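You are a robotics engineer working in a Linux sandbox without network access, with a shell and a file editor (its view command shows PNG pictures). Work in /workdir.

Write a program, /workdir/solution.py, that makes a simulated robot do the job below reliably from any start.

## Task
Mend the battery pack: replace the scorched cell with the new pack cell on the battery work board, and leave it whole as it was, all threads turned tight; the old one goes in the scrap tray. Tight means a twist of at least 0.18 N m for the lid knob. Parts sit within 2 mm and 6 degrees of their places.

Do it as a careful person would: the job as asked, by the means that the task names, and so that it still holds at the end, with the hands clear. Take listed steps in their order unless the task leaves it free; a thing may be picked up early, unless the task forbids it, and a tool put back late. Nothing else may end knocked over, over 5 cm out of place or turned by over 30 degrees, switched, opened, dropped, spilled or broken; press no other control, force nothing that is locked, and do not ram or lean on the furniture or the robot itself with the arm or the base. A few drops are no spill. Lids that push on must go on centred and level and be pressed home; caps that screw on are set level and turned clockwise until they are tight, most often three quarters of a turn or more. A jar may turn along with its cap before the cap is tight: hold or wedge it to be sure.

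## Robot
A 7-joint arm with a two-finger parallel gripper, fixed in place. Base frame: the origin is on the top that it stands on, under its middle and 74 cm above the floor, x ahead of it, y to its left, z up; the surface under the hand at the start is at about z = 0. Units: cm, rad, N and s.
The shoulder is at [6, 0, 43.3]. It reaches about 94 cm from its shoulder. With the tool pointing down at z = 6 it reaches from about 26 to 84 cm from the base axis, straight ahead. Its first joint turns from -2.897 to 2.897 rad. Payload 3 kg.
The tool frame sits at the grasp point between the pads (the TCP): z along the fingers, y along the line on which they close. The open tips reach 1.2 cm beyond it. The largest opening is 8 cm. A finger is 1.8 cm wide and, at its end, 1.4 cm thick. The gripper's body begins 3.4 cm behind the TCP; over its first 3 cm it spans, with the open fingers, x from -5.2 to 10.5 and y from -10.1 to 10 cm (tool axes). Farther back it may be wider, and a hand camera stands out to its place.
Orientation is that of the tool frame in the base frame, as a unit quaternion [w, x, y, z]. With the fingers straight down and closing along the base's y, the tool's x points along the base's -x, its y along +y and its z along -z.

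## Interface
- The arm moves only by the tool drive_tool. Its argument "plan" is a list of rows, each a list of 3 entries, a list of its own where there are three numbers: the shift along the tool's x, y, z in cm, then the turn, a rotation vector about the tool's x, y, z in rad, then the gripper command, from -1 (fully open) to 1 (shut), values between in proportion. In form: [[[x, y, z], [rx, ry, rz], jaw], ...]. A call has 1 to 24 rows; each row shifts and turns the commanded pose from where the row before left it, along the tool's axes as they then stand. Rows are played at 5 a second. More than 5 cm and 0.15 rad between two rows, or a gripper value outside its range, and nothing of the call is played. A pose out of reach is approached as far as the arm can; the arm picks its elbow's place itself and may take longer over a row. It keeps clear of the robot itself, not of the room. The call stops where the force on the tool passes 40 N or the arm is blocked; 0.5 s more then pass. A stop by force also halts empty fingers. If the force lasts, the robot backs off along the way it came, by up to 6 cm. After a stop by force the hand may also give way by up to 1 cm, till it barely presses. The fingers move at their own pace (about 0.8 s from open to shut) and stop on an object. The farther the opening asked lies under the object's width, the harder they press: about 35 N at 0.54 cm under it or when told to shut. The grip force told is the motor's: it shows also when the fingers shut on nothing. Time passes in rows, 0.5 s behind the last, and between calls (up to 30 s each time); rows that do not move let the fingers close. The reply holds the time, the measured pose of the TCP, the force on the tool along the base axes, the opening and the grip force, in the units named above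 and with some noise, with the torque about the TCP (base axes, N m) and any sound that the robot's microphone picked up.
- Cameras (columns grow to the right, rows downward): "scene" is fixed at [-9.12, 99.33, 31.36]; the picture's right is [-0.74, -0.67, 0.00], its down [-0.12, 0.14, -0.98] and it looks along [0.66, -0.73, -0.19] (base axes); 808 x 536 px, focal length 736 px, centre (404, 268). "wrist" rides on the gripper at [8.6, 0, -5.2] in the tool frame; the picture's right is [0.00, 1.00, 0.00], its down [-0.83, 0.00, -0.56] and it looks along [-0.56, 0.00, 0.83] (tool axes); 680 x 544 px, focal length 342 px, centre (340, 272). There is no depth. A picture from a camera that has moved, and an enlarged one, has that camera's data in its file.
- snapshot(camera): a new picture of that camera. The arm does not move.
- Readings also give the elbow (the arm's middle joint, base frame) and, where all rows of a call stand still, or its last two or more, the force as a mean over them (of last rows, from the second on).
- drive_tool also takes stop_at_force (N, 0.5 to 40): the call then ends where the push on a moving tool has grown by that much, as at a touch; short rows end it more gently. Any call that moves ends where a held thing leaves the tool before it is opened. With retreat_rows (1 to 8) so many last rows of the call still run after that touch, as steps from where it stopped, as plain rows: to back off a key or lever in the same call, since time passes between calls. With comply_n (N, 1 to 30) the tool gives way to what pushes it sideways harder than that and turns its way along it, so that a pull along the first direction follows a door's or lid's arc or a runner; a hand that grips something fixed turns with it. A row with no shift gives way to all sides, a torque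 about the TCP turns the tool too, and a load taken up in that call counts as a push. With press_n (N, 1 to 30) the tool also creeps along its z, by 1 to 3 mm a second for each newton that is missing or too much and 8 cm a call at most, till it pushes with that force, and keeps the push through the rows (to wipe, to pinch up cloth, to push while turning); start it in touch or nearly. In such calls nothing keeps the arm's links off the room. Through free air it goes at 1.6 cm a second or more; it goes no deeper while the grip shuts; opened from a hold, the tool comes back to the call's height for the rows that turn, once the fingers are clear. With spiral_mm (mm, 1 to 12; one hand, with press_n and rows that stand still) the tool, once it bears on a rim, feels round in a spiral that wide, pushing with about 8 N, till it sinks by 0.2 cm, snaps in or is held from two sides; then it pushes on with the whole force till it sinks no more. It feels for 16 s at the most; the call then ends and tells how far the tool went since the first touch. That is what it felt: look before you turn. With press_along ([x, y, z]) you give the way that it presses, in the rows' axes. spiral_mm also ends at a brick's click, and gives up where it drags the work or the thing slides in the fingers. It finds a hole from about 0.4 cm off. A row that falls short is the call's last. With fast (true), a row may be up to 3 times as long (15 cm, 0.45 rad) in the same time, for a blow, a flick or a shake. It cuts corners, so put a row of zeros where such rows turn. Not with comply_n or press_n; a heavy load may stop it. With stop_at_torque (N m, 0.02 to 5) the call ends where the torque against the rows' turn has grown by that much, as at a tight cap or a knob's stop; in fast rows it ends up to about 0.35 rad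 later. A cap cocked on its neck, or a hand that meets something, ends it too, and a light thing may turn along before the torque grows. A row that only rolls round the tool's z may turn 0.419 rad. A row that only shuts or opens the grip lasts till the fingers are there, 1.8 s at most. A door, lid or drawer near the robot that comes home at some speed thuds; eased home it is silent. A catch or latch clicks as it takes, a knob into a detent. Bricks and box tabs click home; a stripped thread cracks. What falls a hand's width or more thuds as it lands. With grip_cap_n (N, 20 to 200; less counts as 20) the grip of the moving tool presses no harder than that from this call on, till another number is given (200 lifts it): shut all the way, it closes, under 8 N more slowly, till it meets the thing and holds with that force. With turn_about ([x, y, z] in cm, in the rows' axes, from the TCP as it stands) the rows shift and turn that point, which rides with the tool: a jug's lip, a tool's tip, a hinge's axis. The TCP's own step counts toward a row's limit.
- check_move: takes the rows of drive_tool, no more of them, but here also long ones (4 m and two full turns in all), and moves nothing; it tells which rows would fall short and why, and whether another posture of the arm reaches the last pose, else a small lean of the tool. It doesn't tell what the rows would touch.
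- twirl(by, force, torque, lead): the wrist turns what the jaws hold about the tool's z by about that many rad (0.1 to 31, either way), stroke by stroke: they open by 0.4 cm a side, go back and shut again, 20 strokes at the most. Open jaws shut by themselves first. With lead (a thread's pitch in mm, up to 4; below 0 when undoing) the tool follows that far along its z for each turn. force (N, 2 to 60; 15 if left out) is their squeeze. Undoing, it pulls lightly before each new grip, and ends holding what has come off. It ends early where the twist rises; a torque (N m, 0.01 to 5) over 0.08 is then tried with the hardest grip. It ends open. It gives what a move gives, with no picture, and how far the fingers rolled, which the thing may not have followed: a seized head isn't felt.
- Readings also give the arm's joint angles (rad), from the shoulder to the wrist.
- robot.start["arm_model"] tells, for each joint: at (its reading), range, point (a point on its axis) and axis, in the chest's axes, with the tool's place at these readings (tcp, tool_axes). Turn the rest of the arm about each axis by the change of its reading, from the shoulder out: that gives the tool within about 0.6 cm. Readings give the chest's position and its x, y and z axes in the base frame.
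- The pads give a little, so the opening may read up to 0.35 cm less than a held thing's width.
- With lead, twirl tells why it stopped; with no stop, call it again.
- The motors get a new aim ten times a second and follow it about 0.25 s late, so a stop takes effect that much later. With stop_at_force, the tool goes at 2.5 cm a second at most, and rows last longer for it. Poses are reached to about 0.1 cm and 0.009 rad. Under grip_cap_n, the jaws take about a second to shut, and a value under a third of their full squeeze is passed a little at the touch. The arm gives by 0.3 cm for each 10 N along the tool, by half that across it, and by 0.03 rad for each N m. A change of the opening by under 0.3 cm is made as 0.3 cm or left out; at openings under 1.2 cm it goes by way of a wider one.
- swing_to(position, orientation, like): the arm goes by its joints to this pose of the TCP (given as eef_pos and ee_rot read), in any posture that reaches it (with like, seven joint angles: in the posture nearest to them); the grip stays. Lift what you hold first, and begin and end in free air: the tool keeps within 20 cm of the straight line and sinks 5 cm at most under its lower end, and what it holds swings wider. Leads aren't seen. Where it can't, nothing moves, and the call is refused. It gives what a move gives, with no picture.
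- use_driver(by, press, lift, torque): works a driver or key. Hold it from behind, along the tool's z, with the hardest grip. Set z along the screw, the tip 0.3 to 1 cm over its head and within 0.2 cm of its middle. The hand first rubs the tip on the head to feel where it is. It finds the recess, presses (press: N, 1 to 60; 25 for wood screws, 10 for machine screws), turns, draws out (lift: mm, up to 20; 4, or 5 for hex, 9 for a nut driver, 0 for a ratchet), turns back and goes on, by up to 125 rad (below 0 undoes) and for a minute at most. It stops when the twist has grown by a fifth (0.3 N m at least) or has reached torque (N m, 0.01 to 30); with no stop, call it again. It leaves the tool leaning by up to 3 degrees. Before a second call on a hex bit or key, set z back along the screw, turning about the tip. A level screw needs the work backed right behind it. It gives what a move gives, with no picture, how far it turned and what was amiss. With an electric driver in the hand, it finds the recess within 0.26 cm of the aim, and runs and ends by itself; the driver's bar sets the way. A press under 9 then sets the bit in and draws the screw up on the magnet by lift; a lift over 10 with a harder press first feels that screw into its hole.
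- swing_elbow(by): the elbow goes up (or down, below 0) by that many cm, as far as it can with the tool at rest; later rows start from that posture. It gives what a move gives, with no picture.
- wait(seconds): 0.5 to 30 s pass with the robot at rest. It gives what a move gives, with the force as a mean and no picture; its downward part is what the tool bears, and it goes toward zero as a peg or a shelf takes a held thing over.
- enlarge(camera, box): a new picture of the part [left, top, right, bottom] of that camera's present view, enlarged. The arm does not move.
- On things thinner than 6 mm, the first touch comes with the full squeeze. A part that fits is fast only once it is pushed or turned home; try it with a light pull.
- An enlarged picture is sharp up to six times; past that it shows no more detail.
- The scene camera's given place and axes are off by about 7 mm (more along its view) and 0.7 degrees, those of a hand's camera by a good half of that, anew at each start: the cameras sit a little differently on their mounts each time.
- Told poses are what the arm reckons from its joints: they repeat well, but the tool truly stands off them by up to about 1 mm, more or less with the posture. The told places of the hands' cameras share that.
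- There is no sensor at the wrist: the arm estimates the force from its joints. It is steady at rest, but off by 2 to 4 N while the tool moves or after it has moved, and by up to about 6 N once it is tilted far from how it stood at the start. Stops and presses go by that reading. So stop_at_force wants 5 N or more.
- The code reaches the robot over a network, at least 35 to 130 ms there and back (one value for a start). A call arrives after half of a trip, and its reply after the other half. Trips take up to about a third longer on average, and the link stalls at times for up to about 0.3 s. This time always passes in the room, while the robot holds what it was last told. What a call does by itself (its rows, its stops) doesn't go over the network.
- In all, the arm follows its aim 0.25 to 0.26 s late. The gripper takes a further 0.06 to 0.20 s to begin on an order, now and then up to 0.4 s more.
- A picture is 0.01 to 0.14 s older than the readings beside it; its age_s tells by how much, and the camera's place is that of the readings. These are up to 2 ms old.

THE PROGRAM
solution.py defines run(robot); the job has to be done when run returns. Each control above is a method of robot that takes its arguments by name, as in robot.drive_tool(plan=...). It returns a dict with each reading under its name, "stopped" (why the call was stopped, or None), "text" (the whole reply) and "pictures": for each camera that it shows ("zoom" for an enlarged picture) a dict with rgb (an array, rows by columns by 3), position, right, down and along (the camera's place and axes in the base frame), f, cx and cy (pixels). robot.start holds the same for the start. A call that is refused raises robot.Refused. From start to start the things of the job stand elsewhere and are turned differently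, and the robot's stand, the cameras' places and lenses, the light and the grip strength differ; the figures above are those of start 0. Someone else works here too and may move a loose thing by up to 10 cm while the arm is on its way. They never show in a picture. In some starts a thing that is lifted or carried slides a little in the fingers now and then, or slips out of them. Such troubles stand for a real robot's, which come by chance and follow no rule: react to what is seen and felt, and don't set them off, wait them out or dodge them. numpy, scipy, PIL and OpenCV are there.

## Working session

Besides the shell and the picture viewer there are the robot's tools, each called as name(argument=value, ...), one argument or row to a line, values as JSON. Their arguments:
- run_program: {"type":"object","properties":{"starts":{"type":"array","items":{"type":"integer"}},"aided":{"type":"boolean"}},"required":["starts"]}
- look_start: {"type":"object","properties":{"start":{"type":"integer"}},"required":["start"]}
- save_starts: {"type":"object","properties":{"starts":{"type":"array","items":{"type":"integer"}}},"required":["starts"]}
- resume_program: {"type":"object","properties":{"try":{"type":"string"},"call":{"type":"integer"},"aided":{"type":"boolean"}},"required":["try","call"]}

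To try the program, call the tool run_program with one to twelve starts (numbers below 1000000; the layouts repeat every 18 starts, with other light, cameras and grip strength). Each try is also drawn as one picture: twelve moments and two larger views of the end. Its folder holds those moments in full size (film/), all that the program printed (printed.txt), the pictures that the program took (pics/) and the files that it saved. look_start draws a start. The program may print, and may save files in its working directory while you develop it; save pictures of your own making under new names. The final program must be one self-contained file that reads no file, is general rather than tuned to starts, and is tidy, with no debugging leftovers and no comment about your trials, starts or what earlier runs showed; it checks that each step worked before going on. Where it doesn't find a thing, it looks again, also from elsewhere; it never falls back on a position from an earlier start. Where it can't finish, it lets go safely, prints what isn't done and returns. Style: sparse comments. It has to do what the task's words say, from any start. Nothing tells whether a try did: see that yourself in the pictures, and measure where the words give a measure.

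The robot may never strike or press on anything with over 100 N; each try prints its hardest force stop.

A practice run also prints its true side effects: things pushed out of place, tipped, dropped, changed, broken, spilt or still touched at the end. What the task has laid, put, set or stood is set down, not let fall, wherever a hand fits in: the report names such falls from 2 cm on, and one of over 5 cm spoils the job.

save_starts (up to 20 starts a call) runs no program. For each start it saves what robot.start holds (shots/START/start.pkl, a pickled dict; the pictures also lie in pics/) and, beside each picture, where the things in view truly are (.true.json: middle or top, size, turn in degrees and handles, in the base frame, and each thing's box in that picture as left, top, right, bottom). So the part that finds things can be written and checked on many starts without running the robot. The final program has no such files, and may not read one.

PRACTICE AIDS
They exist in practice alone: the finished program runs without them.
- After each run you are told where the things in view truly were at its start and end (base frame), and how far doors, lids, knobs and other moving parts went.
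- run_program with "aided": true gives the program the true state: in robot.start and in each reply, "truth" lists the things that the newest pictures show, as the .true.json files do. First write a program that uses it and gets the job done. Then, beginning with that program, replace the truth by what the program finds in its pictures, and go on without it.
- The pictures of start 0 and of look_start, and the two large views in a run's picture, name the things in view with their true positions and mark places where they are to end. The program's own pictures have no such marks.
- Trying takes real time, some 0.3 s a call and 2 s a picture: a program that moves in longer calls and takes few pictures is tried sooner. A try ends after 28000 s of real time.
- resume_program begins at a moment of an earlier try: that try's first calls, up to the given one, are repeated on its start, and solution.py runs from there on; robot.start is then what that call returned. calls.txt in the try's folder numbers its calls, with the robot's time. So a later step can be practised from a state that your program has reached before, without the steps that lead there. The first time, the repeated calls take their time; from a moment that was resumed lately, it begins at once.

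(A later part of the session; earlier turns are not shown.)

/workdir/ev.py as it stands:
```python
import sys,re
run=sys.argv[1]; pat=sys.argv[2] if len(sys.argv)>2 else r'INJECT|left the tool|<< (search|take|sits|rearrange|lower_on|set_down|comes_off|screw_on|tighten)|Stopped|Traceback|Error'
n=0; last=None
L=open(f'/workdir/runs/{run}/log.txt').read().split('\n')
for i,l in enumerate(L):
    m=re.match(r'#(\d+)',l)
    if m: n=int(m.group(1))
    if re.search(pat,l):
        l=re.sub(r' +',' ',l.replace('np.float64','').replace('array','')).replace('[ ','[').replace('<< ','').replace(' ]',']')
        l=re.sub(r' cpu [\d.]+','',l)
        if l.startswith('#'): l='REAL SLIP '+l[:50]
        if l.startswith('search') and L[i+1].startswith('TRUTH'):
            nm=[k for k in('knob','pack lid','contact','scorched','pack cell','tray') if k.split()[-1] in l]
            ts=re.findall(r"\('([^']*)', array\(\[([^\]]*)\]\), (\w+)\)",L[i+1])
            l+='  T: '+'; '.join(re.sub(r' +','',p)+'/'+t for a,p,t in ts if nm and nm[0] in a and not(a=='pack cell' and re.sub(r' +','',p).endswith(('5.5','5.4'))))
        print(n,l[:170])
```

run_program(
  starts=[0,1,2,4,6,13,14,7,8,16],
  aided=true,
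)

```text
start 0: the program ran to its end; ended at 1209 s after 742 calls; force stops 1, the hardest at 40 N; side effects: none; picture: runs/018_start0/film.png
truly, at the start (base frame, cm): pack cell middle [47.3, 38.8, 5.4], turned 180.0 degrees; pack cell middle [45.2, 38.8, 5.4], turned 180.0 degrees; pack cell middle [43.0, 38.8, 5.4], turned 180.0 degrees; pack cell middle [66.1, 41.4, 4.7], turned 138.0 degrees; pack cell middle [38.7, 38.8, 5.4], turned 180.0 degrees; pack lid middle [43.0, 38.8, 9.6], turned 180.0 degrees; lid knob middle [49.8, 38.8, 11.4], turned 180.0 degrees; lid knob middle [36.2, 38.8, 11.4], turned 180.0 degrees; scorched cell middle [40.9, 38.8, 5.4], turned 180.0 degrees; scrap top [22.5, 38.0, 1.8], turned 180.0 degrees; scrap tray middle [22.5, 38.0, 2.5], turned 180.0 degrees; cell case middle [43.0, 38.8, 6.4], turned 180.0 degrees; battery work board middle [43.0, 33.8, 1.6], turned -180.0 degrees
truly, at the end (base frame, cm): pack cell middle [47.3, 38.8, 5.5], turned 180.0 degrees; pack cell middle [45.1, 38.8, 5.5], turned -180.0 degrees; pack cell middle [43.0, 38.8, 5.5], turned -180.0 degrees; pack cell middle [40.8, 38.9, 5.5], turned -59.0 degrees; pack cell middle [38.7, 38.9, 5.5], turned 180.0 degrees; pack lid middle [43.1, 38.9, 9.6], turned 180.0 degrees; lid knob middle [51.6, 42.8, 2.2], turned -8.0 degrees; lid knob middle [34.0, 51.7, 0.8], turned -90.0 degrees; scorched cell middle [22.1, 37.8, 5.1], turned -169.0 degrees; scrap top [22.5, 38.0, 1.8], turned -180.0 degrees; cell case middle [43.0, 38.8, 6.4], turned 180.0 degrees; battery work board middle [43.0, 33.8, 1.6], turned -180.0 degrees; battery pack leaflet middle [46.7, 11.2, 13.3], turned 176.0 degrees; scrap tray middle [22.5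, 38.0, 2.5], turned -180.0 degrees
Stopped: repeated attempts failed. Not done: screw on the first lid knob; screw on the second lid knob; tighten the second lid knob; tighten the first lid knob

start 1: the program ran to its end; ended at 616 s after 362 calls; force stops 0; side effects: none; picture: runs/018_start1/film.png
truly, at the start (base frame, cm): pack cell middle [61.2, 6.3, 5.4], turned 45.0 degrees; pack cell middle [62.7, 7.8, 5.4], turned 45.0 degrees; pack cell middle [64.2, 9.4, 5.4], turned 45.0 degrees; pack cell middle [48.7, -5.8, 4.7], turned 165.0 degrees; pack cell middle [67.2, 12.4, 5.4], turned 45.0 degrees; pack lid middle [64.2, 9.4, 9.6], turned 45.0 degrees; lid knob middle [59.4, 4.5, 11.4], turned 45.0 degrees; lid knob middle [69.0, 14.2, 11.4], turned 45.0 degrees; scorched cell middle [65.7, 10.9, 5.4], turned 45.0 degrees; scrap top [78.1, 24.4, 1.8], turned 45.0 degrees; battery pack leaflet middle [42.5, 27.1, 13.3], turned 42.0 degrees; battery work board middle [60.7, 12.9, 1.6], turned 45.0 degrees
truly, at the end (base frame, cm): pack cell middle [61.1, 6.3, 5.5], turned 45.0 degrees; pack cell middle [62.6, 7.8, 5.5], turned 45.0 degrees; pack cell middle [64.1, 9.3, 5.5], turned 46.0 degrees; pack cell middle [48.7, -5.8, 4.7], turned 165.0 degrees; pack cell middle [67.2, 12.4, 5.5], turned 45.0 degrees; contact board middle [59.6, -2.7, 2.4], turned 70.0 degrees; pack lid middle [74.1, -5.0, 1.1], turned 45.0 degrees; lid knob middle [65.6, -0.9, 0.8], turned 104.0 degrees; lid knob middle [76.3, 7.1, 0.8], turned 82.0 degrees; scorched cell middle [65.7, 10.9, 5.5], turned 46.0 degrees; scrap top [78.1, 24.4, 1.8], turned 45.0 degrees; cell case middle [64.1, 9.4, 6.4], turned 45.0 degrees; battery work board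 middle [60.7, 12.9, 1.6], turned 45.0 degrees; battery pack leaflet middle [42.5, 27.1, 13.3], turned 42.0 degrees; scrap tray middle [78.1, 24.4, 2.5], turned 45.0 degrees
Stopped: repeated attempts failed. Not done: take off the contact board; tell which cell is scorched; put the scorched cell in the tray; put the new cell in; put back the contact board; put back the lid; screw on the first lid knob; screw on the second lid knob; tighten the second lid knob; tighten the first lid knob

start 2: the program ran to its end; ended at 1302 s after 795 calls; force stops 0; side effects: none; picture: runs/018_start2/film.png
truly, at the start (base frame, cm): pack cell middle [64.7, 9.9, 5.4], turned 45.0 degrees; pack cell middle [66.2, 11.4, 5.4], turned 45.0 degrees; pack cell middle [67.7, 12.9, 5.4], turned 45.0 degrees; pack cell middle [64.8, -1.8, 3.3], turned -103.0 degrees; pack cell middle [70.8, 15.9, 5.4], turned 45.0 degrees; pack lid middle [67.7, 12.9, 9.6], turned 45.0 degrees; lid knob middle [62.9, 8.1, 11.4], turned 45.0 degrees; lid knob middle [72.5, 17.7, 11.4], turned 45.0 degrees; scorched cell middle [69.3, 14.4, 5.4], turned 45.0 degrees; scrap top [79.9, 22.8, 1.8], turned -44.0 degrees; battery pack leaflet middle [48.3, 31.6, 13.3], turned 46.0 degrees; cell case middle [67.7, 12.9, 6.4], turned 45.0 degrees; battery work board middle [64.2, 16.4, 1.6], turned 45.0 degrees
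truly, at the end (base frame, cm): pack cell middle [64.7, 9.9, 5.5], turned 45.0 degrees; pack cell middle [66.2, 11.4, 5.5], turned 45.0 degrees; pack cell middle [67.7, 12.8, 5.4], turned 45.0 degrees; pack cell middle [69.2, 14.3, 5.4], turned 168.0 degrees; pack cell middle [70.8, 15.9, 5.4], turned 44.0 degrees; pack lid middle [67.6, 12.9, 9.6], turned 44.0 degrees; lid knob middle [62.9, 8.1, 11.4], turned -162.0 degrees; lid knob middle [72.6, 17.6, 11.4], turned 152.0 degrees; scorched cell middle [79.6, 22.7, 2.7], turned 91.0 degrees; scrap top [79.9, 22.8, 1.8], turned -44.0 degrees; cell case middle [67.7, 12.9, 6.4], turned 45.0 degrees; scrap tray middle [79.9, 22.8, 2.5], turned -44.0 degrees; battery work board middle [64.2, 16.4, 1.6], turned 45.0 degrees; battery pack leaflet middle [48.3, 31.6, 13.3], turned 46.0 degrees

start 4: the program ran to its end; ended at 1138 s after 662 calls; force stops 0; side effects: none; picture: runs/018_start4/film.png
truly, at the start (base frame, cm): pack cell middle [61.2, 6.3, 5.4], turned 45.0 degrees; pack cell middle [62.7, 7.8, 5.4], turned 45.0 degrees; pack cell middle [64.2, 9.4, 5.4], turned 45.0 degrees; pack cell middle [66.3, -1.4, 3.3], turned -7.0 degrees; pack cell middle [67.2, 12.4, 5.4], turned 45.0 degrees; pack lid middle [64.2, 9.4, 9.6], turned 45.0 degrees; lid knob middle [59.4, 4.5, 11.4], turned 45.0 degrees; lid knob middle [69.0, 14.2, 11.4], turned 45.0 degrees; scorched cell middle [65.7, 10.9, 5.4], turned 45.0 degrees; scrap top [78.1, 24.4, 1.8], turned 45.0 degrees; grey work t-shirt middle [20.9, -39.6, 4.4], its own corners (two of the hem, then the upper outer ends) [[28.1, -45.7, 0.3], [18.9, -40.2, 0.2], [35.7, -36.2, 1.2], [21.6, -48.7, 0.1]], the middle of its top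 edge [15.4, -29.6, 0.5], 12% lying open
truly, at the end (base frame, cm): pack cell middle [61.2, 6.3, 5.5], turned 46.0 degrees; pack cell middle [62.7, 7.8, 5.5], turned 46.0 degrees; pack cell middle [64.2, 9.3, 5.5], turned 46.0 degrees; pack cell middle [65.7, 10.9, 5.5], turned 31.0 degrees; pack cell middle [67.2, 12.4, 5.5], turned 45.0 degrees; contact board middle [66.2, -1.7, 1.0], turned 50.0 degrees; pack lid middle [64.3, 0.6, 1.9], turned 45.0 degrees; lid knob middle [59.3, -9.9, 0.8], turned 46.0 degrees; lid knob middle [76.9, 3.7, 0.8], turned 90.0 degrees; scorched cell middle [78.0, 24.2, 5.1], turned 46.0 degrees; scrap top [78.1, 24.4, 1.8], turned 45.0 degrees; cell case middle [64.2, 9.3, 6.4], turned 45.0 degrees; battery work board middle [60.7, 12.9, 1.6], turned 45.0 degrees; scrap tray middle [78.1, 24.4, 2.5], turned 45.0 degrees; battery pack leaflet middle [43.0, 26.8, 13.3], turned 46.0 degrees
Stopped: repeated attempts failed. Not done: put back the contact board; put back the lid; screw on the first lid knob; screw on the second lid knob; tighten the second lid knob; tighten the first lid knob

start 6: the program ran to its end; ended at 303 s after 184 calls; force stops 0; side effects: none; picture: runs/018_start6/film.png
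truly, at the start (base frame, cm): pack cell middle [50.6, 16.9, 5.4], turned 45.0 degrees; pack cell middle [52.1, 18.4, 5.4], turned 45.0 degrees; pack cell middle [53.6, 19.9, 5.4], turned 45.0 degrees; pack cell middle [54.5, 30.3, 4.7], turned -109.0 degrees; pack cell middle [56.6, 23.0, 5.4], turned 45.0 degrees; pack lid middle [53.6, 19.9, 9.6], turned 45.0 degrees; lid knob middle [48.8, 15.1, 11.4], turned 45.0 degrees; lid knob middle [58.4, 24.7, 11.4], turned 45.0 degrees; scorched cell middle [55.1, 21.5, 5.4], turned 45.0 degrees; scrap top [67.5, 35.0, 1.8], turned 45.0 degrees; battery pack leaflet middle [34.1, 40.1, 13.3], turned 40.0 degrees; battery work board middle [50.1, 23.5, 1.6], turned 45.0 degrees; cell case middle [53.6, 19.9, 6.4], turned 45.0 degrees
truly, at the end (base frame, cm): pack cell middle [50.6, 16.9, 5.5], turned 45.0 degrees; pack cell middle [52.1, 18.4, 5.5], turned 45.0 degrees; pack cell middle [53.7, 20.0, 5.5], turned 45.0 degrees; pack cell middle [54.5, 30.3, 4.7], turned -109.0 degrees; pack cell middle [56.7, 23.0, 5.5], turned 45.0 degrees; contact board middle [33.9, 7.2, 2.2], turned 135.0 degrees; pack lid middle [51.6, -0.6, 1.1], turned 90.0 degrees; lid knob middle [59.3, 2.7, 0.8], turned -1.0 degrees; lid knob middle [67.9, 13.8, 0.8], turned 75.0 degrees; scorched cell middle [55.2, 21.5, 5.5], turned 45.0 degrees; scrap top [67.5, 35.0, 1.8], turned 45.0 degrees; cell case middle [53.6, 20.0, 6.4], turned 45.0 degrees; battery work board middle [50.1, 23.5, 1.6], turned 45.0 degrees; battery pack leaflet middle [34.1, 40.1, 13.3], turned 40.0 degrees; scrap tray middle [67.5, 35.0, 2.5], turned 45.0 degrees
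Stopped: the arm did not get through. Not done: tell which cell is scorched; put the scorched cell in the tray; put the new cell in; put back the contact board; put back the lid; screw on the first lid knob; screw on the second lid knob; tighten the second lid knob; tighten the first lid knob

start 13: the program ran to its end; ended at 907 s after 624 calls; force stops 0; side effects: none; picture: runs/018_start13/film.png
truly, at the start (base frame, cm): pack cell middle [57.6, 16.9, 5.4], turned 45.0 degrees; pack cell middle [59.1, 18.4, 5.4], turned 45.0 degrees; pack cell middle [60.7, 20.0, 5.4], turned 45.0 degrees; pack cell middle [40.9, 5.0, 4.7], turned -21.0 degrees; pack cell middle [63.7, 23.0, 5.4], turned 45.0 degrees; pack lid middle [60.7, 20.0, 9.6], turned 45.0 degrees; lid knob middle [55.9, 15.2, 11.4], turned 45.0 degrees; lid knob middle [65.5, 24.8, 11.4], turned 45.0 degrees; scorched cell middle [62.2, 21.5, 5.4], turned 45.0 degrees; scrap top [74.6, 35.0, 1.8], turned 45.0 degrees
truly, at the end (base frame, cm): pack cell middle [57.6, 16.9, 5.5], turned 44.0 degrees; pack cell middle [59.1, 18.4, 5.5], turned 42.0 degrees; pack cell middle [60.7, 19.9, 5.4], turned 42.0 degrees; pack cell middle [62.2, 21.4, 5.4], turned -8.0 degrees; pack cell middle [63.7, 22.9, 5.4], turned 40.0 degrees; pack lid middle [60.6, 20.0, 9.6], turned 44.0 degrees; lid knob middle [55.8, 15.2, 11.4], turned 142.0 degrees; lid knob middle [65.5, 24.7, 11.4], turned 152.0 degrees; scorched cell middle [71.9, 32.2, 5.1], turned 98.0 degrees; scrap top [74.6, 35.0, 1.8], turned 45.0 degrees; cell case middle [60.7, 20.0, 6.4], turned 45.0 degrees; battery work board middle [57.1, 23.5, 1.6], turned 45.0 degrees; scrap tray middle [74.6, 35.0, 2.5],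 turned 45.0 degrees; battery pack leaflet middle [41.1, 39.8, 13.3], turned 45.0 degrees

start 14: the program ran to its end; ended at 1052 s after 713 calls; force stops 0; side effects: none; picture: runs/018_start14/film.png
truly, at the start (base frame, cm): pack cell middle [54.1, 6.3, 5.4], turned 45.0 degrees; pack cell middle [55.6, 7.8, 5.4], turned 45.0 degrees; pack cell middle [57.1, 9.4, 5.4], turned 45.0 degrees; pack cell middle [46.3, -6.3, 4.7], turned -125.0 degrees; pack cell middle [60.2, 12.4, 5.4], turned 45.0 degrees; pack lid middle [57.1, 9.4, 9.6], turned 45.0 degrees; lid knob middle [52.3, 4.5, 11.4], turned 45.0 degrees; lid knob middle [61.9, 14.2, 11.4], turned 45.0 degrees; scorched cell middle [58.6, 10.9, 5.4], turned 45.0 degrees; scrap top [71.1, 24.4, 1.8], turned 45.0 degrees; battery pack leaflet middle [35.2, 27.8, 13.3], turned 38.0 degrees; battery work board middle [53.6, 12.9, 1.6], turned 45.0 degrees; cell case middle [57.1, 9.4, 6.4], turned 45.0 degrees
truly, at the end (base frame, cm): pack cell middle [54.1, 6.3, 5.5], turned 44.0 degrees; pack cell middle [55.6, 7.8, 5.5], turned 43.0 degrees; pack cell middle [57.1, 9.3, 5.4], turned 43.0 degrees; pack cell middle [58.7, 10.8, 5.4], turned -112.0 degrees; pack cell middle [60.2, 12.4, 5.4], turned 45.0 degrees; pack lid middle [57.1, 9.4, 9.6], turned 45.0 degrees; lid knob middle [52.3, 4.6, 11.4], turned -176.0 degrees; lid knob middle [62.0, 14.1, 11.4], turned 138.0 degrees; scorched cell middle [70.9, 24.5, 5.1], turned 43.0 degrees; scrap top [71.1, 24.4, 1.8], turned 45.0 degrees; cell case middle [57.1, 9.3, 6.4], turned 45.0 degrees; battery work board middle [53.6, 12.9, 1.6], turned 45.0 degrees; scrap tray middle [71.1, 24.4, 2.5], turned 45.0 degrees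; battery pack leaflet middle [35.2, 27.8, 13.3], turned 38.0 degrees

start 7: the program ran to its end; ended at 295 s after 181 calls; force stops 0; side effects: bp knob on the floor; picture: runs/018_start7/film.png
truly, at the start (base frame, cm): pack cell middle [50.5, 16.9, 5.4], turned 45.0 degrees; pack cell middle [52.1, 18.4, 5.4], turned 45.0 degrees; pack cell middle [53.6, 20.0, 5.4], turned 45.0 degrees; pack cell middle [56.8, 9.4, 3.3], turned -125.0 degrees; pack cell middle [56.6, 23.0, 5.4], turned 45.0 degrees; pack lid middle [53.6, 20.0, 9.6], turned 45.0 degrees; lid knob middle [48.8, 15.1, 11.4], turned 45.0 degrees; lid knob middle [58.4, 24.8, 11.4], turned 45.0 degrees; scorched cell middle [55.1, 21.5, 5.4], turned 45.0 degrees; scrap top [67.5, 35.0, 1.8], turned 45.0 degrees; battery pack leaflet middle [33.2, 39.7, 13.3], turned 50.0 degrees
truly, at the end (base frame, cm): pack cell middle [50.6, 16.9, 5.5], turned 45.0 degrees; pack cell middle [52.1, 18.4, 5.5], turned 46.0 degrees; pack cell middle [53.6, 19.9, 5.5], turned 46.0 degrees; pack cell middle [56.8, 9.4, 3.3], turned -125.0 degrees; pack cell middle [56.6, 23.0, 5.5], turned 45.0 degrees; pack lid middle [53.6, 19.9, 9.6], turned 45.0 degrees; lid knob middle [40.2, 12.5, 2.2], turned 98.0 degrees; scorched cell middle [55.1, 21.4, 5.5], turned 46.0 degrees; scrap top [67.5, 35.0, 1.8], turned 45.0 degrees; scrap tray middle [67.5, 35.0, 2.5], turned 45.0 degrees; cell case middle [53.6, 19.9, 6.4], turned 45.0 degrees; battery work board middle [50.1, 23.5, 1.6], turned 45.0 degrees; battery pack leaflet middle [33.2, 39.7, 13.3], turned 50.0 degrees
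Stopped: the second lid knob was not found. Not done: take off the second lid knob; take off the lid; take off the contact board; tell which cell is scorched; put the scorched cell in the tray; put the new cell in; put back the contact board; put back the lid; screw on the first lid knob; screw on the second lid knob; tighten the second lid knob; tighten the first lid knob

start 8: the program ran to its end; ended at 867 s after 545 calls; force stops 0; side effects: none; picture: runs/018_start8/film.png
truly, at the start (base frame, cm): pack cell middle [68.2, 13.4, 5.4], turned 45.0 degrees; pack cell middle [69.7, 14.9, 5.4], turned 45.0 degrees; pack cell middle [71.3, 16.4, 5.4], turned 45.0 degrees; pack cell middle [62.6, 5.3, 4.7], turned -130.0 degrees; pack cell middle [74.3, 19.5, 5.4], turned 45.0 degrees; pack lid middle [71.3, 16.4, 9.6], turned 45.0 degrees; lid knob middle [66.5, 11.6, 11.4], turned 45.0 degrees; lid knob middle [76.1, 21.2, 11.4], turned 45.0 degrees; scorched cell middle [72.8, 17.9, 5.4], turned 45.0 degrees; scrap top [85.2, 31.5, 1.8], turned 45.0 degrees; grey work t-shirt middle [28.0, -32.6, 4.4], its own corners (two of the hem, then the upper outer ends) [[35.2, -38.6, 0.3], [25.9, -33.2, 0.2], [42.8, -29.1, 1.2], [28.6, -41.6, 0.1]], the middle of its top edge [22.5, -22.5, 0.5], 12% lying open
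truly, at the end (base frame, cm): pack cell middle [68.2, 13.3, 5.5], turned 46.0 degrees; pack cell middle [69.7, 14.9, 5.5], turned 46.0 degrees; pack cell middle [71.3, 16.4, 5.5], turned 46.0 degrees; pack cell middle [72.8, 17.9, 5.5], turned -173.0 degrees; pack cell middle [74.3, 19.4, 5.5], turned 45.0 degrees; contact board middle [76.3, 11.4, 1.0], turned 52.0 degrees; pack lid middle [64.5, -9.1, 1.1], turned 91.0 degrees; lid knob middle [73.0, 3.3, 0.8], turned 108.0 degrees; lid knob middle [78.3, 9.5, 0.8], turned 80.0 degrees; scorched cell middle [82.6, 28.9, 5.1], turned 0.0 degrees; scrap top [85.2, 31.5, 1.8], turned 45.0 degrees; grey work t-shirt middle [28.0, -32.6, 4.4], its own corners (two of the hem, then the upper outer ends) [[35.2, -38.6, 0.3], [25.9, -33.2, 0.2], [42.8, -29.1, 1.2], [28.6, -41.6, 0.1]], the middle of its top edge [22.5, -22.5, 0.5], 12% lying open
Stopped: the contact board was not found. Not done: put back the contact board; put back the lid; screw on the first lid knob; screw on the second lid knob; tighten the second lid knob; tighten the first lid knob

start 16: the program ran to its end; ended at 213 s after 135 calls; force stops 0; side effects: bp knob on the floor; picture: runs/018_start16/film.png
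truly, at the start (base frame, cm): pack cell middle [57.6, 2.8, 5.4], turned 45.0 degrees; pack cell middle [59.1, 4.3, 5.4], turned 45.0 degrees; pack cell middle [60.7, 5.8, 5.4], turned 45.0 degrees; pack cell middle [50.9, -15.8, 0.9], turned -117.0 degrees; pack cell middle [63.7, 8.9, 5.4], turned 45.0 degrees; pack lid middle [60.7, 5.8, 9.6], turned 45.0 degrees; lid knob middle [55.9, 1.0, 11.4], turned 45.0 degrees; lid knob middle [65.5, 10.6, 11.4], turned 45.0 degrees; scorched cell middle [62.2, 7.3, 5.4], turned 45.0 degrees; scrap top [74.6, 20.9, 1.8], turned 45.0 degrees; grey work t-shirt middle [17.4, -43.2, 4.4], its own corners (two of the hem, then the upper outer ends) [[24.6, -49.2, 0.3], [15.3, -43.8, 0.2], [32.2, -39.8, 1.2], [18.0, -52.3, 0.1]], the middle of its top edge [11.8, -33.1, 0.5], 12% lying open
truly, at the end (base frame, cm): pack cell middle [57.6, 2.8, 5.5], turned 45.0 degrees; pack cell middle [59.2, 4.3, 5.5], turned 46.0 degrees; pack cell middle [60.7, 5.8, 5.5], turned 46.0 degrees; pack cell middle [50.9, -15.7, 0.9], turned -117.0 degrees; pack cell middle [63.7, 8.9, 5.4], turned 45.0 degrees; pack lid middle [60.7, 5.8, 9.7], turned 46.0 degrees; lid knob middle [65.5, 10.6, 11.4], turned 45.0 degrees; scorched cell middle [62.2, 7.3, 5.5], turned 46.0 degrees; scrap top [74.6, 20.9, 1.8], turned 45.0 degrees; scrap tray middle [74.6, 20.9, 2.5], turned 45.0 degrees; cell case middle [60.7, 5.8, 6.4], turned 45.0 degrees; battery work board middle [57.1, 9.4, 1.6], turned 45.0 degrees; battery pack leaflet middle [39.6, 24.5, 13.3], turned 51.0 degrees
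Stopped: the first lid knob was not found. Not done: take off the first lid knob; take off the second lid knob; take off the lid; take off the contact board; tell which cell is scorched; put the scorched cell in the tray; put the new cell in; put back the contact board; put back the lid; screw on the first lid knob; screw on the second lid knob; tighten the second lid knob; tighten the first lid knob
```

```bash
cd /workdir && for s in 0 1; do echo == $s; python3 ev.py 018_start$s 'INJECT|left the tool|<< (search|rearrange|sits)|take.*False|Stopped|Traceback|Error|stopped' | awk '{k=$2$3$4$5$6$7$8; if(c[k]++<2) print}' | head -40; done
```

```text
== 0
28 search scrap tray [20.59 0.77 1.4 -179.88 0.]  T: 20.5,0.7,2.5/0
33 search new cell [-23.12 -2.57 1.4 178.22 0.]  T: -23.1,-2.7,4.7/0
187 REAL SLIP #187 308.8 drive 5 {'stop_at_force': 8} [20.97 0.8
209 INJECT new cell back at [2.2 -0. 16.] 0.0
228 search new cell [1.53 -2.5 3.97 -89.47 119.99]  T: 1.8,-5.5,2.4/121
251 rearrange new cell True [-14.75 1.76 2.31 135. 90.]
274 rearrange new cell True [-20.97 -14.18 0.91 90.19 90.]
286 REAL SLIP #286 464.6 drive 14 {'stop_at_force': 10} [-20.91 
311 search new cell [-20.98 -14.21 0.91 89.84 90.]  T: -21.,-11.,0.9/90
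311 take new cell False [-20.98 -14.21 0.91 89.84 90.]
311 rearrange new cell True [-20.98 -14.21 0.91 89.84 90.]
341 rearrange new cell True [31.98 -11.92 0. 89.91 0.]
390 sits new cell True [2.08 -0.01 2.2 -0.25 1.02]
419 REAL SLIP #419 675.7 drive 11 {'stop_at_force': 9} [0.03 -0.
430 sits contact board True [0. -0.04 8.72 -0.17 3.63]
468 sits lid True [-0.1 -0.04 8.53 -0.18 0.4]
482 INJECT first lid knob back at [-7.7 -1.9 14.1] 0.0
498 search first lid knob [-8.55 -4.01 1.4 -52.39 0.]  T: -8.6,-4.1,2.2/0; 9.,-13.,0.8/0
502 rearrange first lid knob False [-8.55 -4.01 1.4 -52.39 0.]
517 search first lid knob [-8.56 -4.02 1.4 -7.73 0.]  T: -8.6,-4.1,2.2/0; 9.,-13.,0.8/0
522 rearrange first lid knob False [-8.56 -4.02 1.4 -7.73 0.]
536 search first lid knob [-8.56 -3.99 1.4 -142.68 0.]  T: -8.6,-4.1,2.2/0; 9.,-13.,0.8/0
540 rearrange first lid knob False [-8.56 -3.99 1.4 -142.68 0.]
554 search first lid knob [-8.56 -4. 1.4 -142.91 0.]  T: -8.6,-4.1,2.2/0; 9.,-13.,0.8/0
559 rearrange first lid knob False [-8.56 -4. 1.4 -142.91 0.]
573 search first lid knob [-8.56 -4.01 1.4 -143. 0.]  T: -8.6,-4.1,2.2/0; 9.,-13.,0.8/0
577 rearrange first lid knob False [-8.56 -4.01 1.4 -143. 0.]
590 search first lid knob [-8.56 -4.02 1.4 173.18 0.]  T: -8.6,-4.1,2.2/0; 9.,-13.,0.8/0
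594 rearrange first lid knob False [-8.56 -4.02 1.4 173.18 0.]
608 search first lid knob [-8.56 -4.01 1.4 -142.88 0.]  T: -8.6,-4.1,2.2/0; 9.,-13.,0.8/0
613 rearrange first lid knob False [-8.56 -4.01 1.4 -142.88 0.]
627 search first lid knob [-8.57 -4. 1.4 -52.77 0.]  T: -8.6,-4.1,2.2/0; 9.,-13.,0.8/0
631 rearrange first lid knob False [-8.57 -4. 1.4 -52.77 0.]
681 search first lid knob [-8.55 -4.01 1.4 -7.64 0.]  T: -8.6,-4.1,2.2/0; 9.,-13.,0.8/0
685 rearrange first lid knob False [-8.55 -4.01 1.4 -7.64 0.]
700 search first lid knob [-8.58 -4.01 1.4 -7.71 0.]  T: -8.6,-4.1,2.2/0; 9.,-13.,0.8/0
705 rearrange first lid knob False [-8.58 -4.01 1.4 -7.71 0.]
739 search first lid knob [-8.56 -4. 1.4 -52.61 0.]  T: -8.6,-4.1,2.2/0; 9.,-13.,0.8/0
739 Stopped: repeated attempts failed. Not done: screw on the first lid knob; screw on the second lid knob; tighten the second lid knob; tighten the first lid knob
== 1
19 search scrap tray [20.6 0.79 1.4 -0.26 0.]  T: 20.5,0.9,2.5/0
24 search new cell [-21.7 0.3 1.4 -49.48 0.]  T: -21.6,0.3,4.7/0
57 INJECT first lid knob off at [-6. -10. 14.3] 0.0
74 search first lid knob [-6.19 -8.22 0. 104.28 0.]  T: -6.2,-8.2,0.8/0; 6.9,0.1,11.4/0
150 INJECT contact board off at [-17.1 -10.8 14.2] 0.0
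181 search contact board [-11.44 -5.95 2.6 -108.62 98.48]  T: -11.7,-5.2,2.4/99
181 rearrange contact board False [-11.44 -5.95 2.6 -108.62 98.48]
195 search contact board [-11.45 -5.96 2.65 -113.51 100.17]  T: -11.7,-5.2,2.4/99
195 rearrange contact board False [-11.45 -5.96 2.65 -113.51 100.17]
209 search contact board [-11.44 -5.94 2.61 -110.61 99.11]  T: -11.7,-5.2,2.4/99
209 rearrange contact board False [-11.44 -5.94 2.61 -110.61 99.11]
223 search contact board [-11.44 -5.95 2.65 -111.46 99.33]  T: -11.7,-5.2,2.4/99
223 rearrange contact board False [-11.44 -5.95 2.65 -111.46 99.33]
237 search contact board [-11.45 -5.97 2.64 -112.12 99.71]  T: -11.7,-5.2,2.4/99
237 rearrange contact board False [-11.45 -5.97 2.64 -112.12 99.71]
252 search contact board [-11.45 -5.97 2.63 -110.44 99.21]  T: -11.7,-5.2,2.4/99
252 rearrange contact board False [-11.45 -5.97 2.63 -110.44 99.21]
266 search contact board [-11.43 -5.97 2.64 -110.72 99.24]  T: -11.7,-5.2,2.4/99
266 rearrange contact board False [-11.43 -5.97 2.64 -110.72 99.24]
281 search contact board [-11.43 -5.95 2.59 -111.79 99.4]  T: -11.7,-5.2,2.4/99
281 rearrange contact board False [-11.43 -5.95 2.59 -111.79 99.4]
295 search contact board [-11.43 -5.95 2.63 -111.41 99.26]  T: -11.7,-5.2,2.4/99
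295 rearrange contact board False [-11.43 -5.95 2.63 -111.41 99.26]
308 search contact board [-11.43 -5.97 2.66 -111.83 99.46]  T: -11.7,-5.2,2.4/99
308 rearrange contact board False [-11.43 -5.97 2.66 -111.83 99.46]
322 search contact board [-11.44 -5.96 2.61 -112.35 99.66]  T: -11.7,-5.2,2.4/99
322 rearrange contact board False [-11.44 -5.96 2.61 -112.35 99.66]
331 search contact board [-11.44 -5.95 2.6 -110.9 99.19]  T: -11.7,-5.2,2.4/99
331 rearrange contact board False [-11.44 -5.95 2.6 -110.9 99.19]
345 search contact board [-11.44 -5.97 2.61 -111.1 99.15]  T: -11.7,-5.2,2.4/99
345 rearrange contact board False [-11.44 -5.97 2.61 -111.1 99.15]
359 search contact board [-11.44 -5.97 2.63 -110.05 98.99]  T: -11.7,-5.2,2.4/99
359 Stopped: repeated attempts failed. Not done: take off the contact board; tell which cell is scorched; put the scorched cell in the tray; put the new cell in; put back the
```

```bash
cd /workdir && for s in 4 6 7 8 16; do echo == $s; python3 ev.py 018_start$s 'INJECT|left the tool|<< (search|rearrange)|sits.*False|take.*False|Stopped|Traceback|Error|stopped' | awk '{k=$2$3$4$5$6$7$8; if(c[k]++<1) print}' | head -24; done
```

```text
== 4
22 search scrap tray [20.62 0.78 1.4 -0.17 0.]  T: 20.5,0.8,2.5/0
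27 search new cell [-6.11 -9.09 0. -45.07 0.]  T: -6.1,-9.,3.3/0
133 INJECT lid off at [-11.2 -13.3 13.6] 0.0
149 search lid [-6.1 -6.78 2.8 -179.58 149.4]  T: -6.1,-6.2,1.9/148
168 search contact board [-8.65 -8.73 1.38 -172.26 105.99]  T: -6.4,-9.2,1./114
168 take contact board False [-8.65 -8.73 1.38 -172.26 105.99]
238 search new cell [-5.44 -10.36 0.91 86.72 90.]  T: -5.7,-13.5,0.9/90
238 take new cell False [-5.44 -10.36 0.91 86.72 90.]
253 INJECT new cell back at [-13.8 -26.8 5.8] 0.0
281 search new cell [-11.24 -25.83 0.91 19.94 90.]  T: -14.3,-26.9,0.9/90
308 rearrange new cell True [-13.93 -20.03 0. -120.26 0.]
324 REAL SLIP #324 544.8 drive 18 [-13.97 -19.89 12.97] w-0.03 e
345 search new cell [-13.98 -19.88 0. -45.18 0.]  T: -14.,-19.8,3.3/0
392 rearrange contact board False [-8.65 -8.73 1.38 -172.26 105.99]
407 search contact board [-6.52 -8.53 1.16 -174.56 108.33]  T: -6.4,-9.2,1./114
412 rearrange contact board False [-6.52 -8.53 1.16 -174.56 108.33]
425 search contact board [-6.5 -8.53 1.17 -174.12 108.42]  T: -6.4,-9.2,1./114
430 rearrange contact board False [-6.5 -8.53 1.17 -174.12 108.42]
444 search contact board [-6.55 -8.51 1.2 -173.06 109.88]  T: -6.4,-9.2,1./114
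450 rearrange contact board False [-6.55 -8.51 1.2 -173.06 109.88]
463 search contact board [-6.53 -8.54 1.19 -173.32 109.45]  T: -6.4,-9.2,1./114
469 rearrange contact board False [-6.53 -8.54 1.19 -173.32 109.45]
483 search contact board [-6.52 -8.53 1.23 -171.69 110.46]  T: -6.4,-9.2,1./114
489 rearrange contact board False [-6.52 -8.53 1.23 -171.69 110.46]
== 6
22 search scrap tray [20.59 0.8 1.4 0.19 0.]  T: 20.5,0.8,2.5/0
26 search new cell [8. 6.72 1.4 -39.91 0.]  T: 8.,6.7,4.7/0
65 INJECT first lid knob off at [-8.6 -8. 14.2] 0.0
81 search first lid knob [-8.15 -16.24 1.47 134.41 180.]  T: -8.1,-16.2,0.8/180; 6.8,-0.,11.4/0
112 INJECT second lid knob off at [4.6 -7.8 14.3] 0.0
129 search second lid knob [5.8 -14.44 0. -15.36 0.]  T: -8.1,-16.2,0.8/180; 5.8,-14.4,0.8/0
177 REAL SLIP #177 295.2 drive 5 {'stop_at_force': 8} [-22.92 4.
181 Stopped: the arm did not get through. Not done: tell which cell is scorched; put the scorched cell in the tray; put the new cell in; put back the contact board; put back 
== 7
24 search scrap tray [20.6 0.79 1.4 -0.12 0.]  T: 20.4,0.9,2.5/0
29 search new cell [-5.24 -9.72 0. -44.97 0.]  T: -5.3,-9.6,3.3/0
63 INJECT first lid knob off at [-16. 5. 14.3] 0.0
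80 search first lid knob [-14.68 4.18 1.4 -37.01 0.]  T: -14.8,4.3,2.2/0; 6.7,0.1,11.4/0
112 INJECT second lid knob off at [7.3 -3.1 14.3] 0.0
179 Stopped: the second lid knob was not found. Not done: take off the second lid knob; take off the lid; take off the contact board; tell which cell is scorched; put the sco
== 8
24 search scrap tray [20.58 0.79 1.4 -0.14 0.]  T: 20.6,0.8,2.5/0
30 search new cell [-14.02 -1.68 1.4 117.86 0.]  T: -14.,-1.8,4.7/0
69 REAL SLIP #69 124.1 drive 5 {'stop_at_force': 8} [-8.02 -10.
130 INJECT lid off at [-5.4 -4.8 13.6] 0.0
147 search lid [-0. -0.07 8.57 0.49 0.39]  T: 0.,-0.1,9.6/0
288 INJECT contact board back at [0. 0.1 14.3] 0.0
543 Stopped: the contact board was not found. Not done: put back the contact board; put back the lid; screw on the first lid knob; screw on the second lid knob; tighten the s
== 16
23 search scrap tray [20.56 0.79 1.4 -0.17 0.]  T: 20.6,0.8,2.5/0
34 search new cell [-23.19 -5.17 0.91 108.94 90.]  T: -22.1,-8.4,0.9/90
67 INJECT first lid knob off at [-6.9 -7.5 14.2] 0.0
134 Stopped: the first lid knob was not found. Not done: take off the first lid knob; take off the second lid knob; take off the lid; take off the contact board; tell which c
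```

```bash
cd /workdir && cat seg.sh; ./seg.sh 018_start6 172 184 | cut -c1-260; ./seg.sh 018_start0 275 290 | cut -c1-260
```

```text
#!/bin/bash
# seg.sh run from to : log between calls
awk -v a=$2 -v b=$3 '/^#/{n=substr($1,2)+0} n>=a&&n<=b' runs/$1/log.txt | grep -v "^>>\|snapshot\|^TRUTH" | sed 's/np.float64//g; s/array//g; s/  */ /g; s/ e \[[^]]*\] \[[^]]*\]//; s/ q7 [-0-9.]*//; s/cpu [0-9.]*//; s/stop_at_//' | cut -c1-${4:-150}
#172 286.5 swing 0 {'by': 30} [-22.98 4.91 15.09] w1.32 F [3.6, -0.5, -2.0] -0.01 g 1.51 33.3 out of reach, approached as far as the arm can: row 1
#173 287.7 drive 3 [-22.97 4.95 11.98] w1.32 F [2.7, 0.7, 1.1] 0.14 g 1.51 33.4 
#174 291.4 drive 16 {'force': 14} [-22.96 4.94 5.47] w1.32 F [3.8, -1.0, -1.5] 0.07 g 1.51 32.6 
 fit fit_grip [0.75]
 fit fit_grip [0.77]
 fit fit_grip [0.76]
<< check_grip contact board [-23.02 4.92 3.6 89.99 0.22]  grip [ 0.01 0.01 -1.87 0.2 -0.19] seen [ 0. 0.01 -1.85 0.2 -0.16] 0.73
#176 293.1 drive 5 {'force': 12} [-22.99 4.93 4.04] w1.32 F [2.0, -0.4, -0.8] 0.11 g 1.51 32.9 
#177 295.2 drive 5 {'force': 8} [-22.92 4.9 3.28] w1.32 F [0.5, -1.5, 0.5] -0.01 g 1.51 33.0 stopped in row 5: the force on the tool changed by as muc
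#178 296.1 drive 1 [-22.96 4.93 3.28] w1.32 F [1.0, -1.0, -1.4] 0.01 g 2.91 0.2 
#179 297.9 drive 6 [-22.98 4.97 7.77] w1.32 F [1.2, 0.1, -2.2] -0.21 g 2.91 0.1 
 fit measure [0.86]
<< measure contact board True [-23. 4.92 1.4 90.02 0. ] 
<< set_down contact board True [-23. 4.92 1.4 90.02 0. ] 
<< park contact board [-23. 4.92 1.4 90.02 0. ] 
<< remove contact board True [-23. 4.92 1.4 90.02 0. ] 
#181 302.1 drive 19 [-7.91 2.26 16.43] w2.05 F [2.4, -0.4, 0.0] 0.1 g 2.91 0.0 out of reach, approached as far as the arm can: row 13 (row 13: joint 5
Stopped: the arm did not get through. Not done: tell which cell is scorched; put the scorched cell in the tray; put the new cell in; put back the cont
#182 303.0 drive 7 [-8.05 2.35 17.5 ] w2.05 F [2.2, -2.0, -0.5] -0.15 g 2.91 0.1 out of reach, approached as far as the arm can: row 2 (row 2: joint 5
<< withdraw 
END 182 calls 709 s real
#275 447.5 drive 20 [ 0.04 0.02 16.44] w-1.60 F [1.0, 2.5, -1.3] 0.03 g 3.08 0.0 
#276 448.4 swing 0 {'by': 30} [ 0.03 0.02 16.44] w-1.59 F [1.0, 2.5, -1.3] 0.03 g 3.08 0.1 out of reach, approached as far as the arm can: row 1
#277 449.1 drive 1 [ 0.04 0.02 16.44] w-1.59 F [0.9, 2.5, -1.2] 0.02 g 3.08 0.1 
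#278 449.9 drive 1 {'force': 14} [ 0.03 0.02 16.44] w-1.59 F [0.9, 2.5, -1.2] 0.03 g 3.08 0.0 
 fit measure [1.]
<< measure case True [ 0.04 -0.04 0. -0.24 0. ] 
#280 451.4 drive 1 [ 0.04 0.02 16.44] w-1.59 F [0.9, 2.5, -1.2] 0.02 g 3.08 0.1 
#281 453.8 drive 9 [-21.1 9.49 16.32] w-1.81 F [-0.7, 3.0, 1.0] -0.07 g 3.08 0.0 
#282 454.9 swing 0 {'by': 30} [-21.07 9.49 16.36] w-1.81 F [-1.2, 2.1, -0.8] -0.09 g 3.08 0.1 out of reach, approached as far as the arm can: row 1
#283 458.9 drive 17 [-21.01 -5.44 11.93] w-1.75 F [-2.5, 0.9, 1.1] -0.2 g 3.08 0.0 
#284 462.6 drive 16 {'force': 14} [-20.94 -5.42 5.2 ] w-1.68 F [-2.0, 1.4, 0.1] -0.16 g 3.08 0.1 
 fit measure [0.95]
<< measure new cell True [-21.03 -14.1 0.91 89.89 90. ] 
#286 464.6 drive 14 {'force': 10} [-20.91 -6.8 3.7 ] w-1.70 F [-1.2, 3.5, 0.4] -0.03 g 3.08 0.1 stopped in row 7: the force on the tool passed its lim
#287 466.4 drive 6 [-20.98 -3.66 6.86] w-1.66 F [-1.6, 2.5, -0.2] -0.06 g 3.08 0.1 
#288 471.8 drive 24 [-21.15 4.92 17.98] w-1.91 F [-0.3, 2.9, -1.5] 0.16 g 3.08 0.0 
#289 473.6 drive 6 [-21.04 -10.84 18. ] w-2.09 F [-0.9, 1.7, -1.1] 0.03 g 3.08 0.1 
#290 474.6 drive 2 [-21.08 -10.85 17. ] w-2.09 F [-1.6, 1.8, -1.1] 0.19 g 3.08 0.0 
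```

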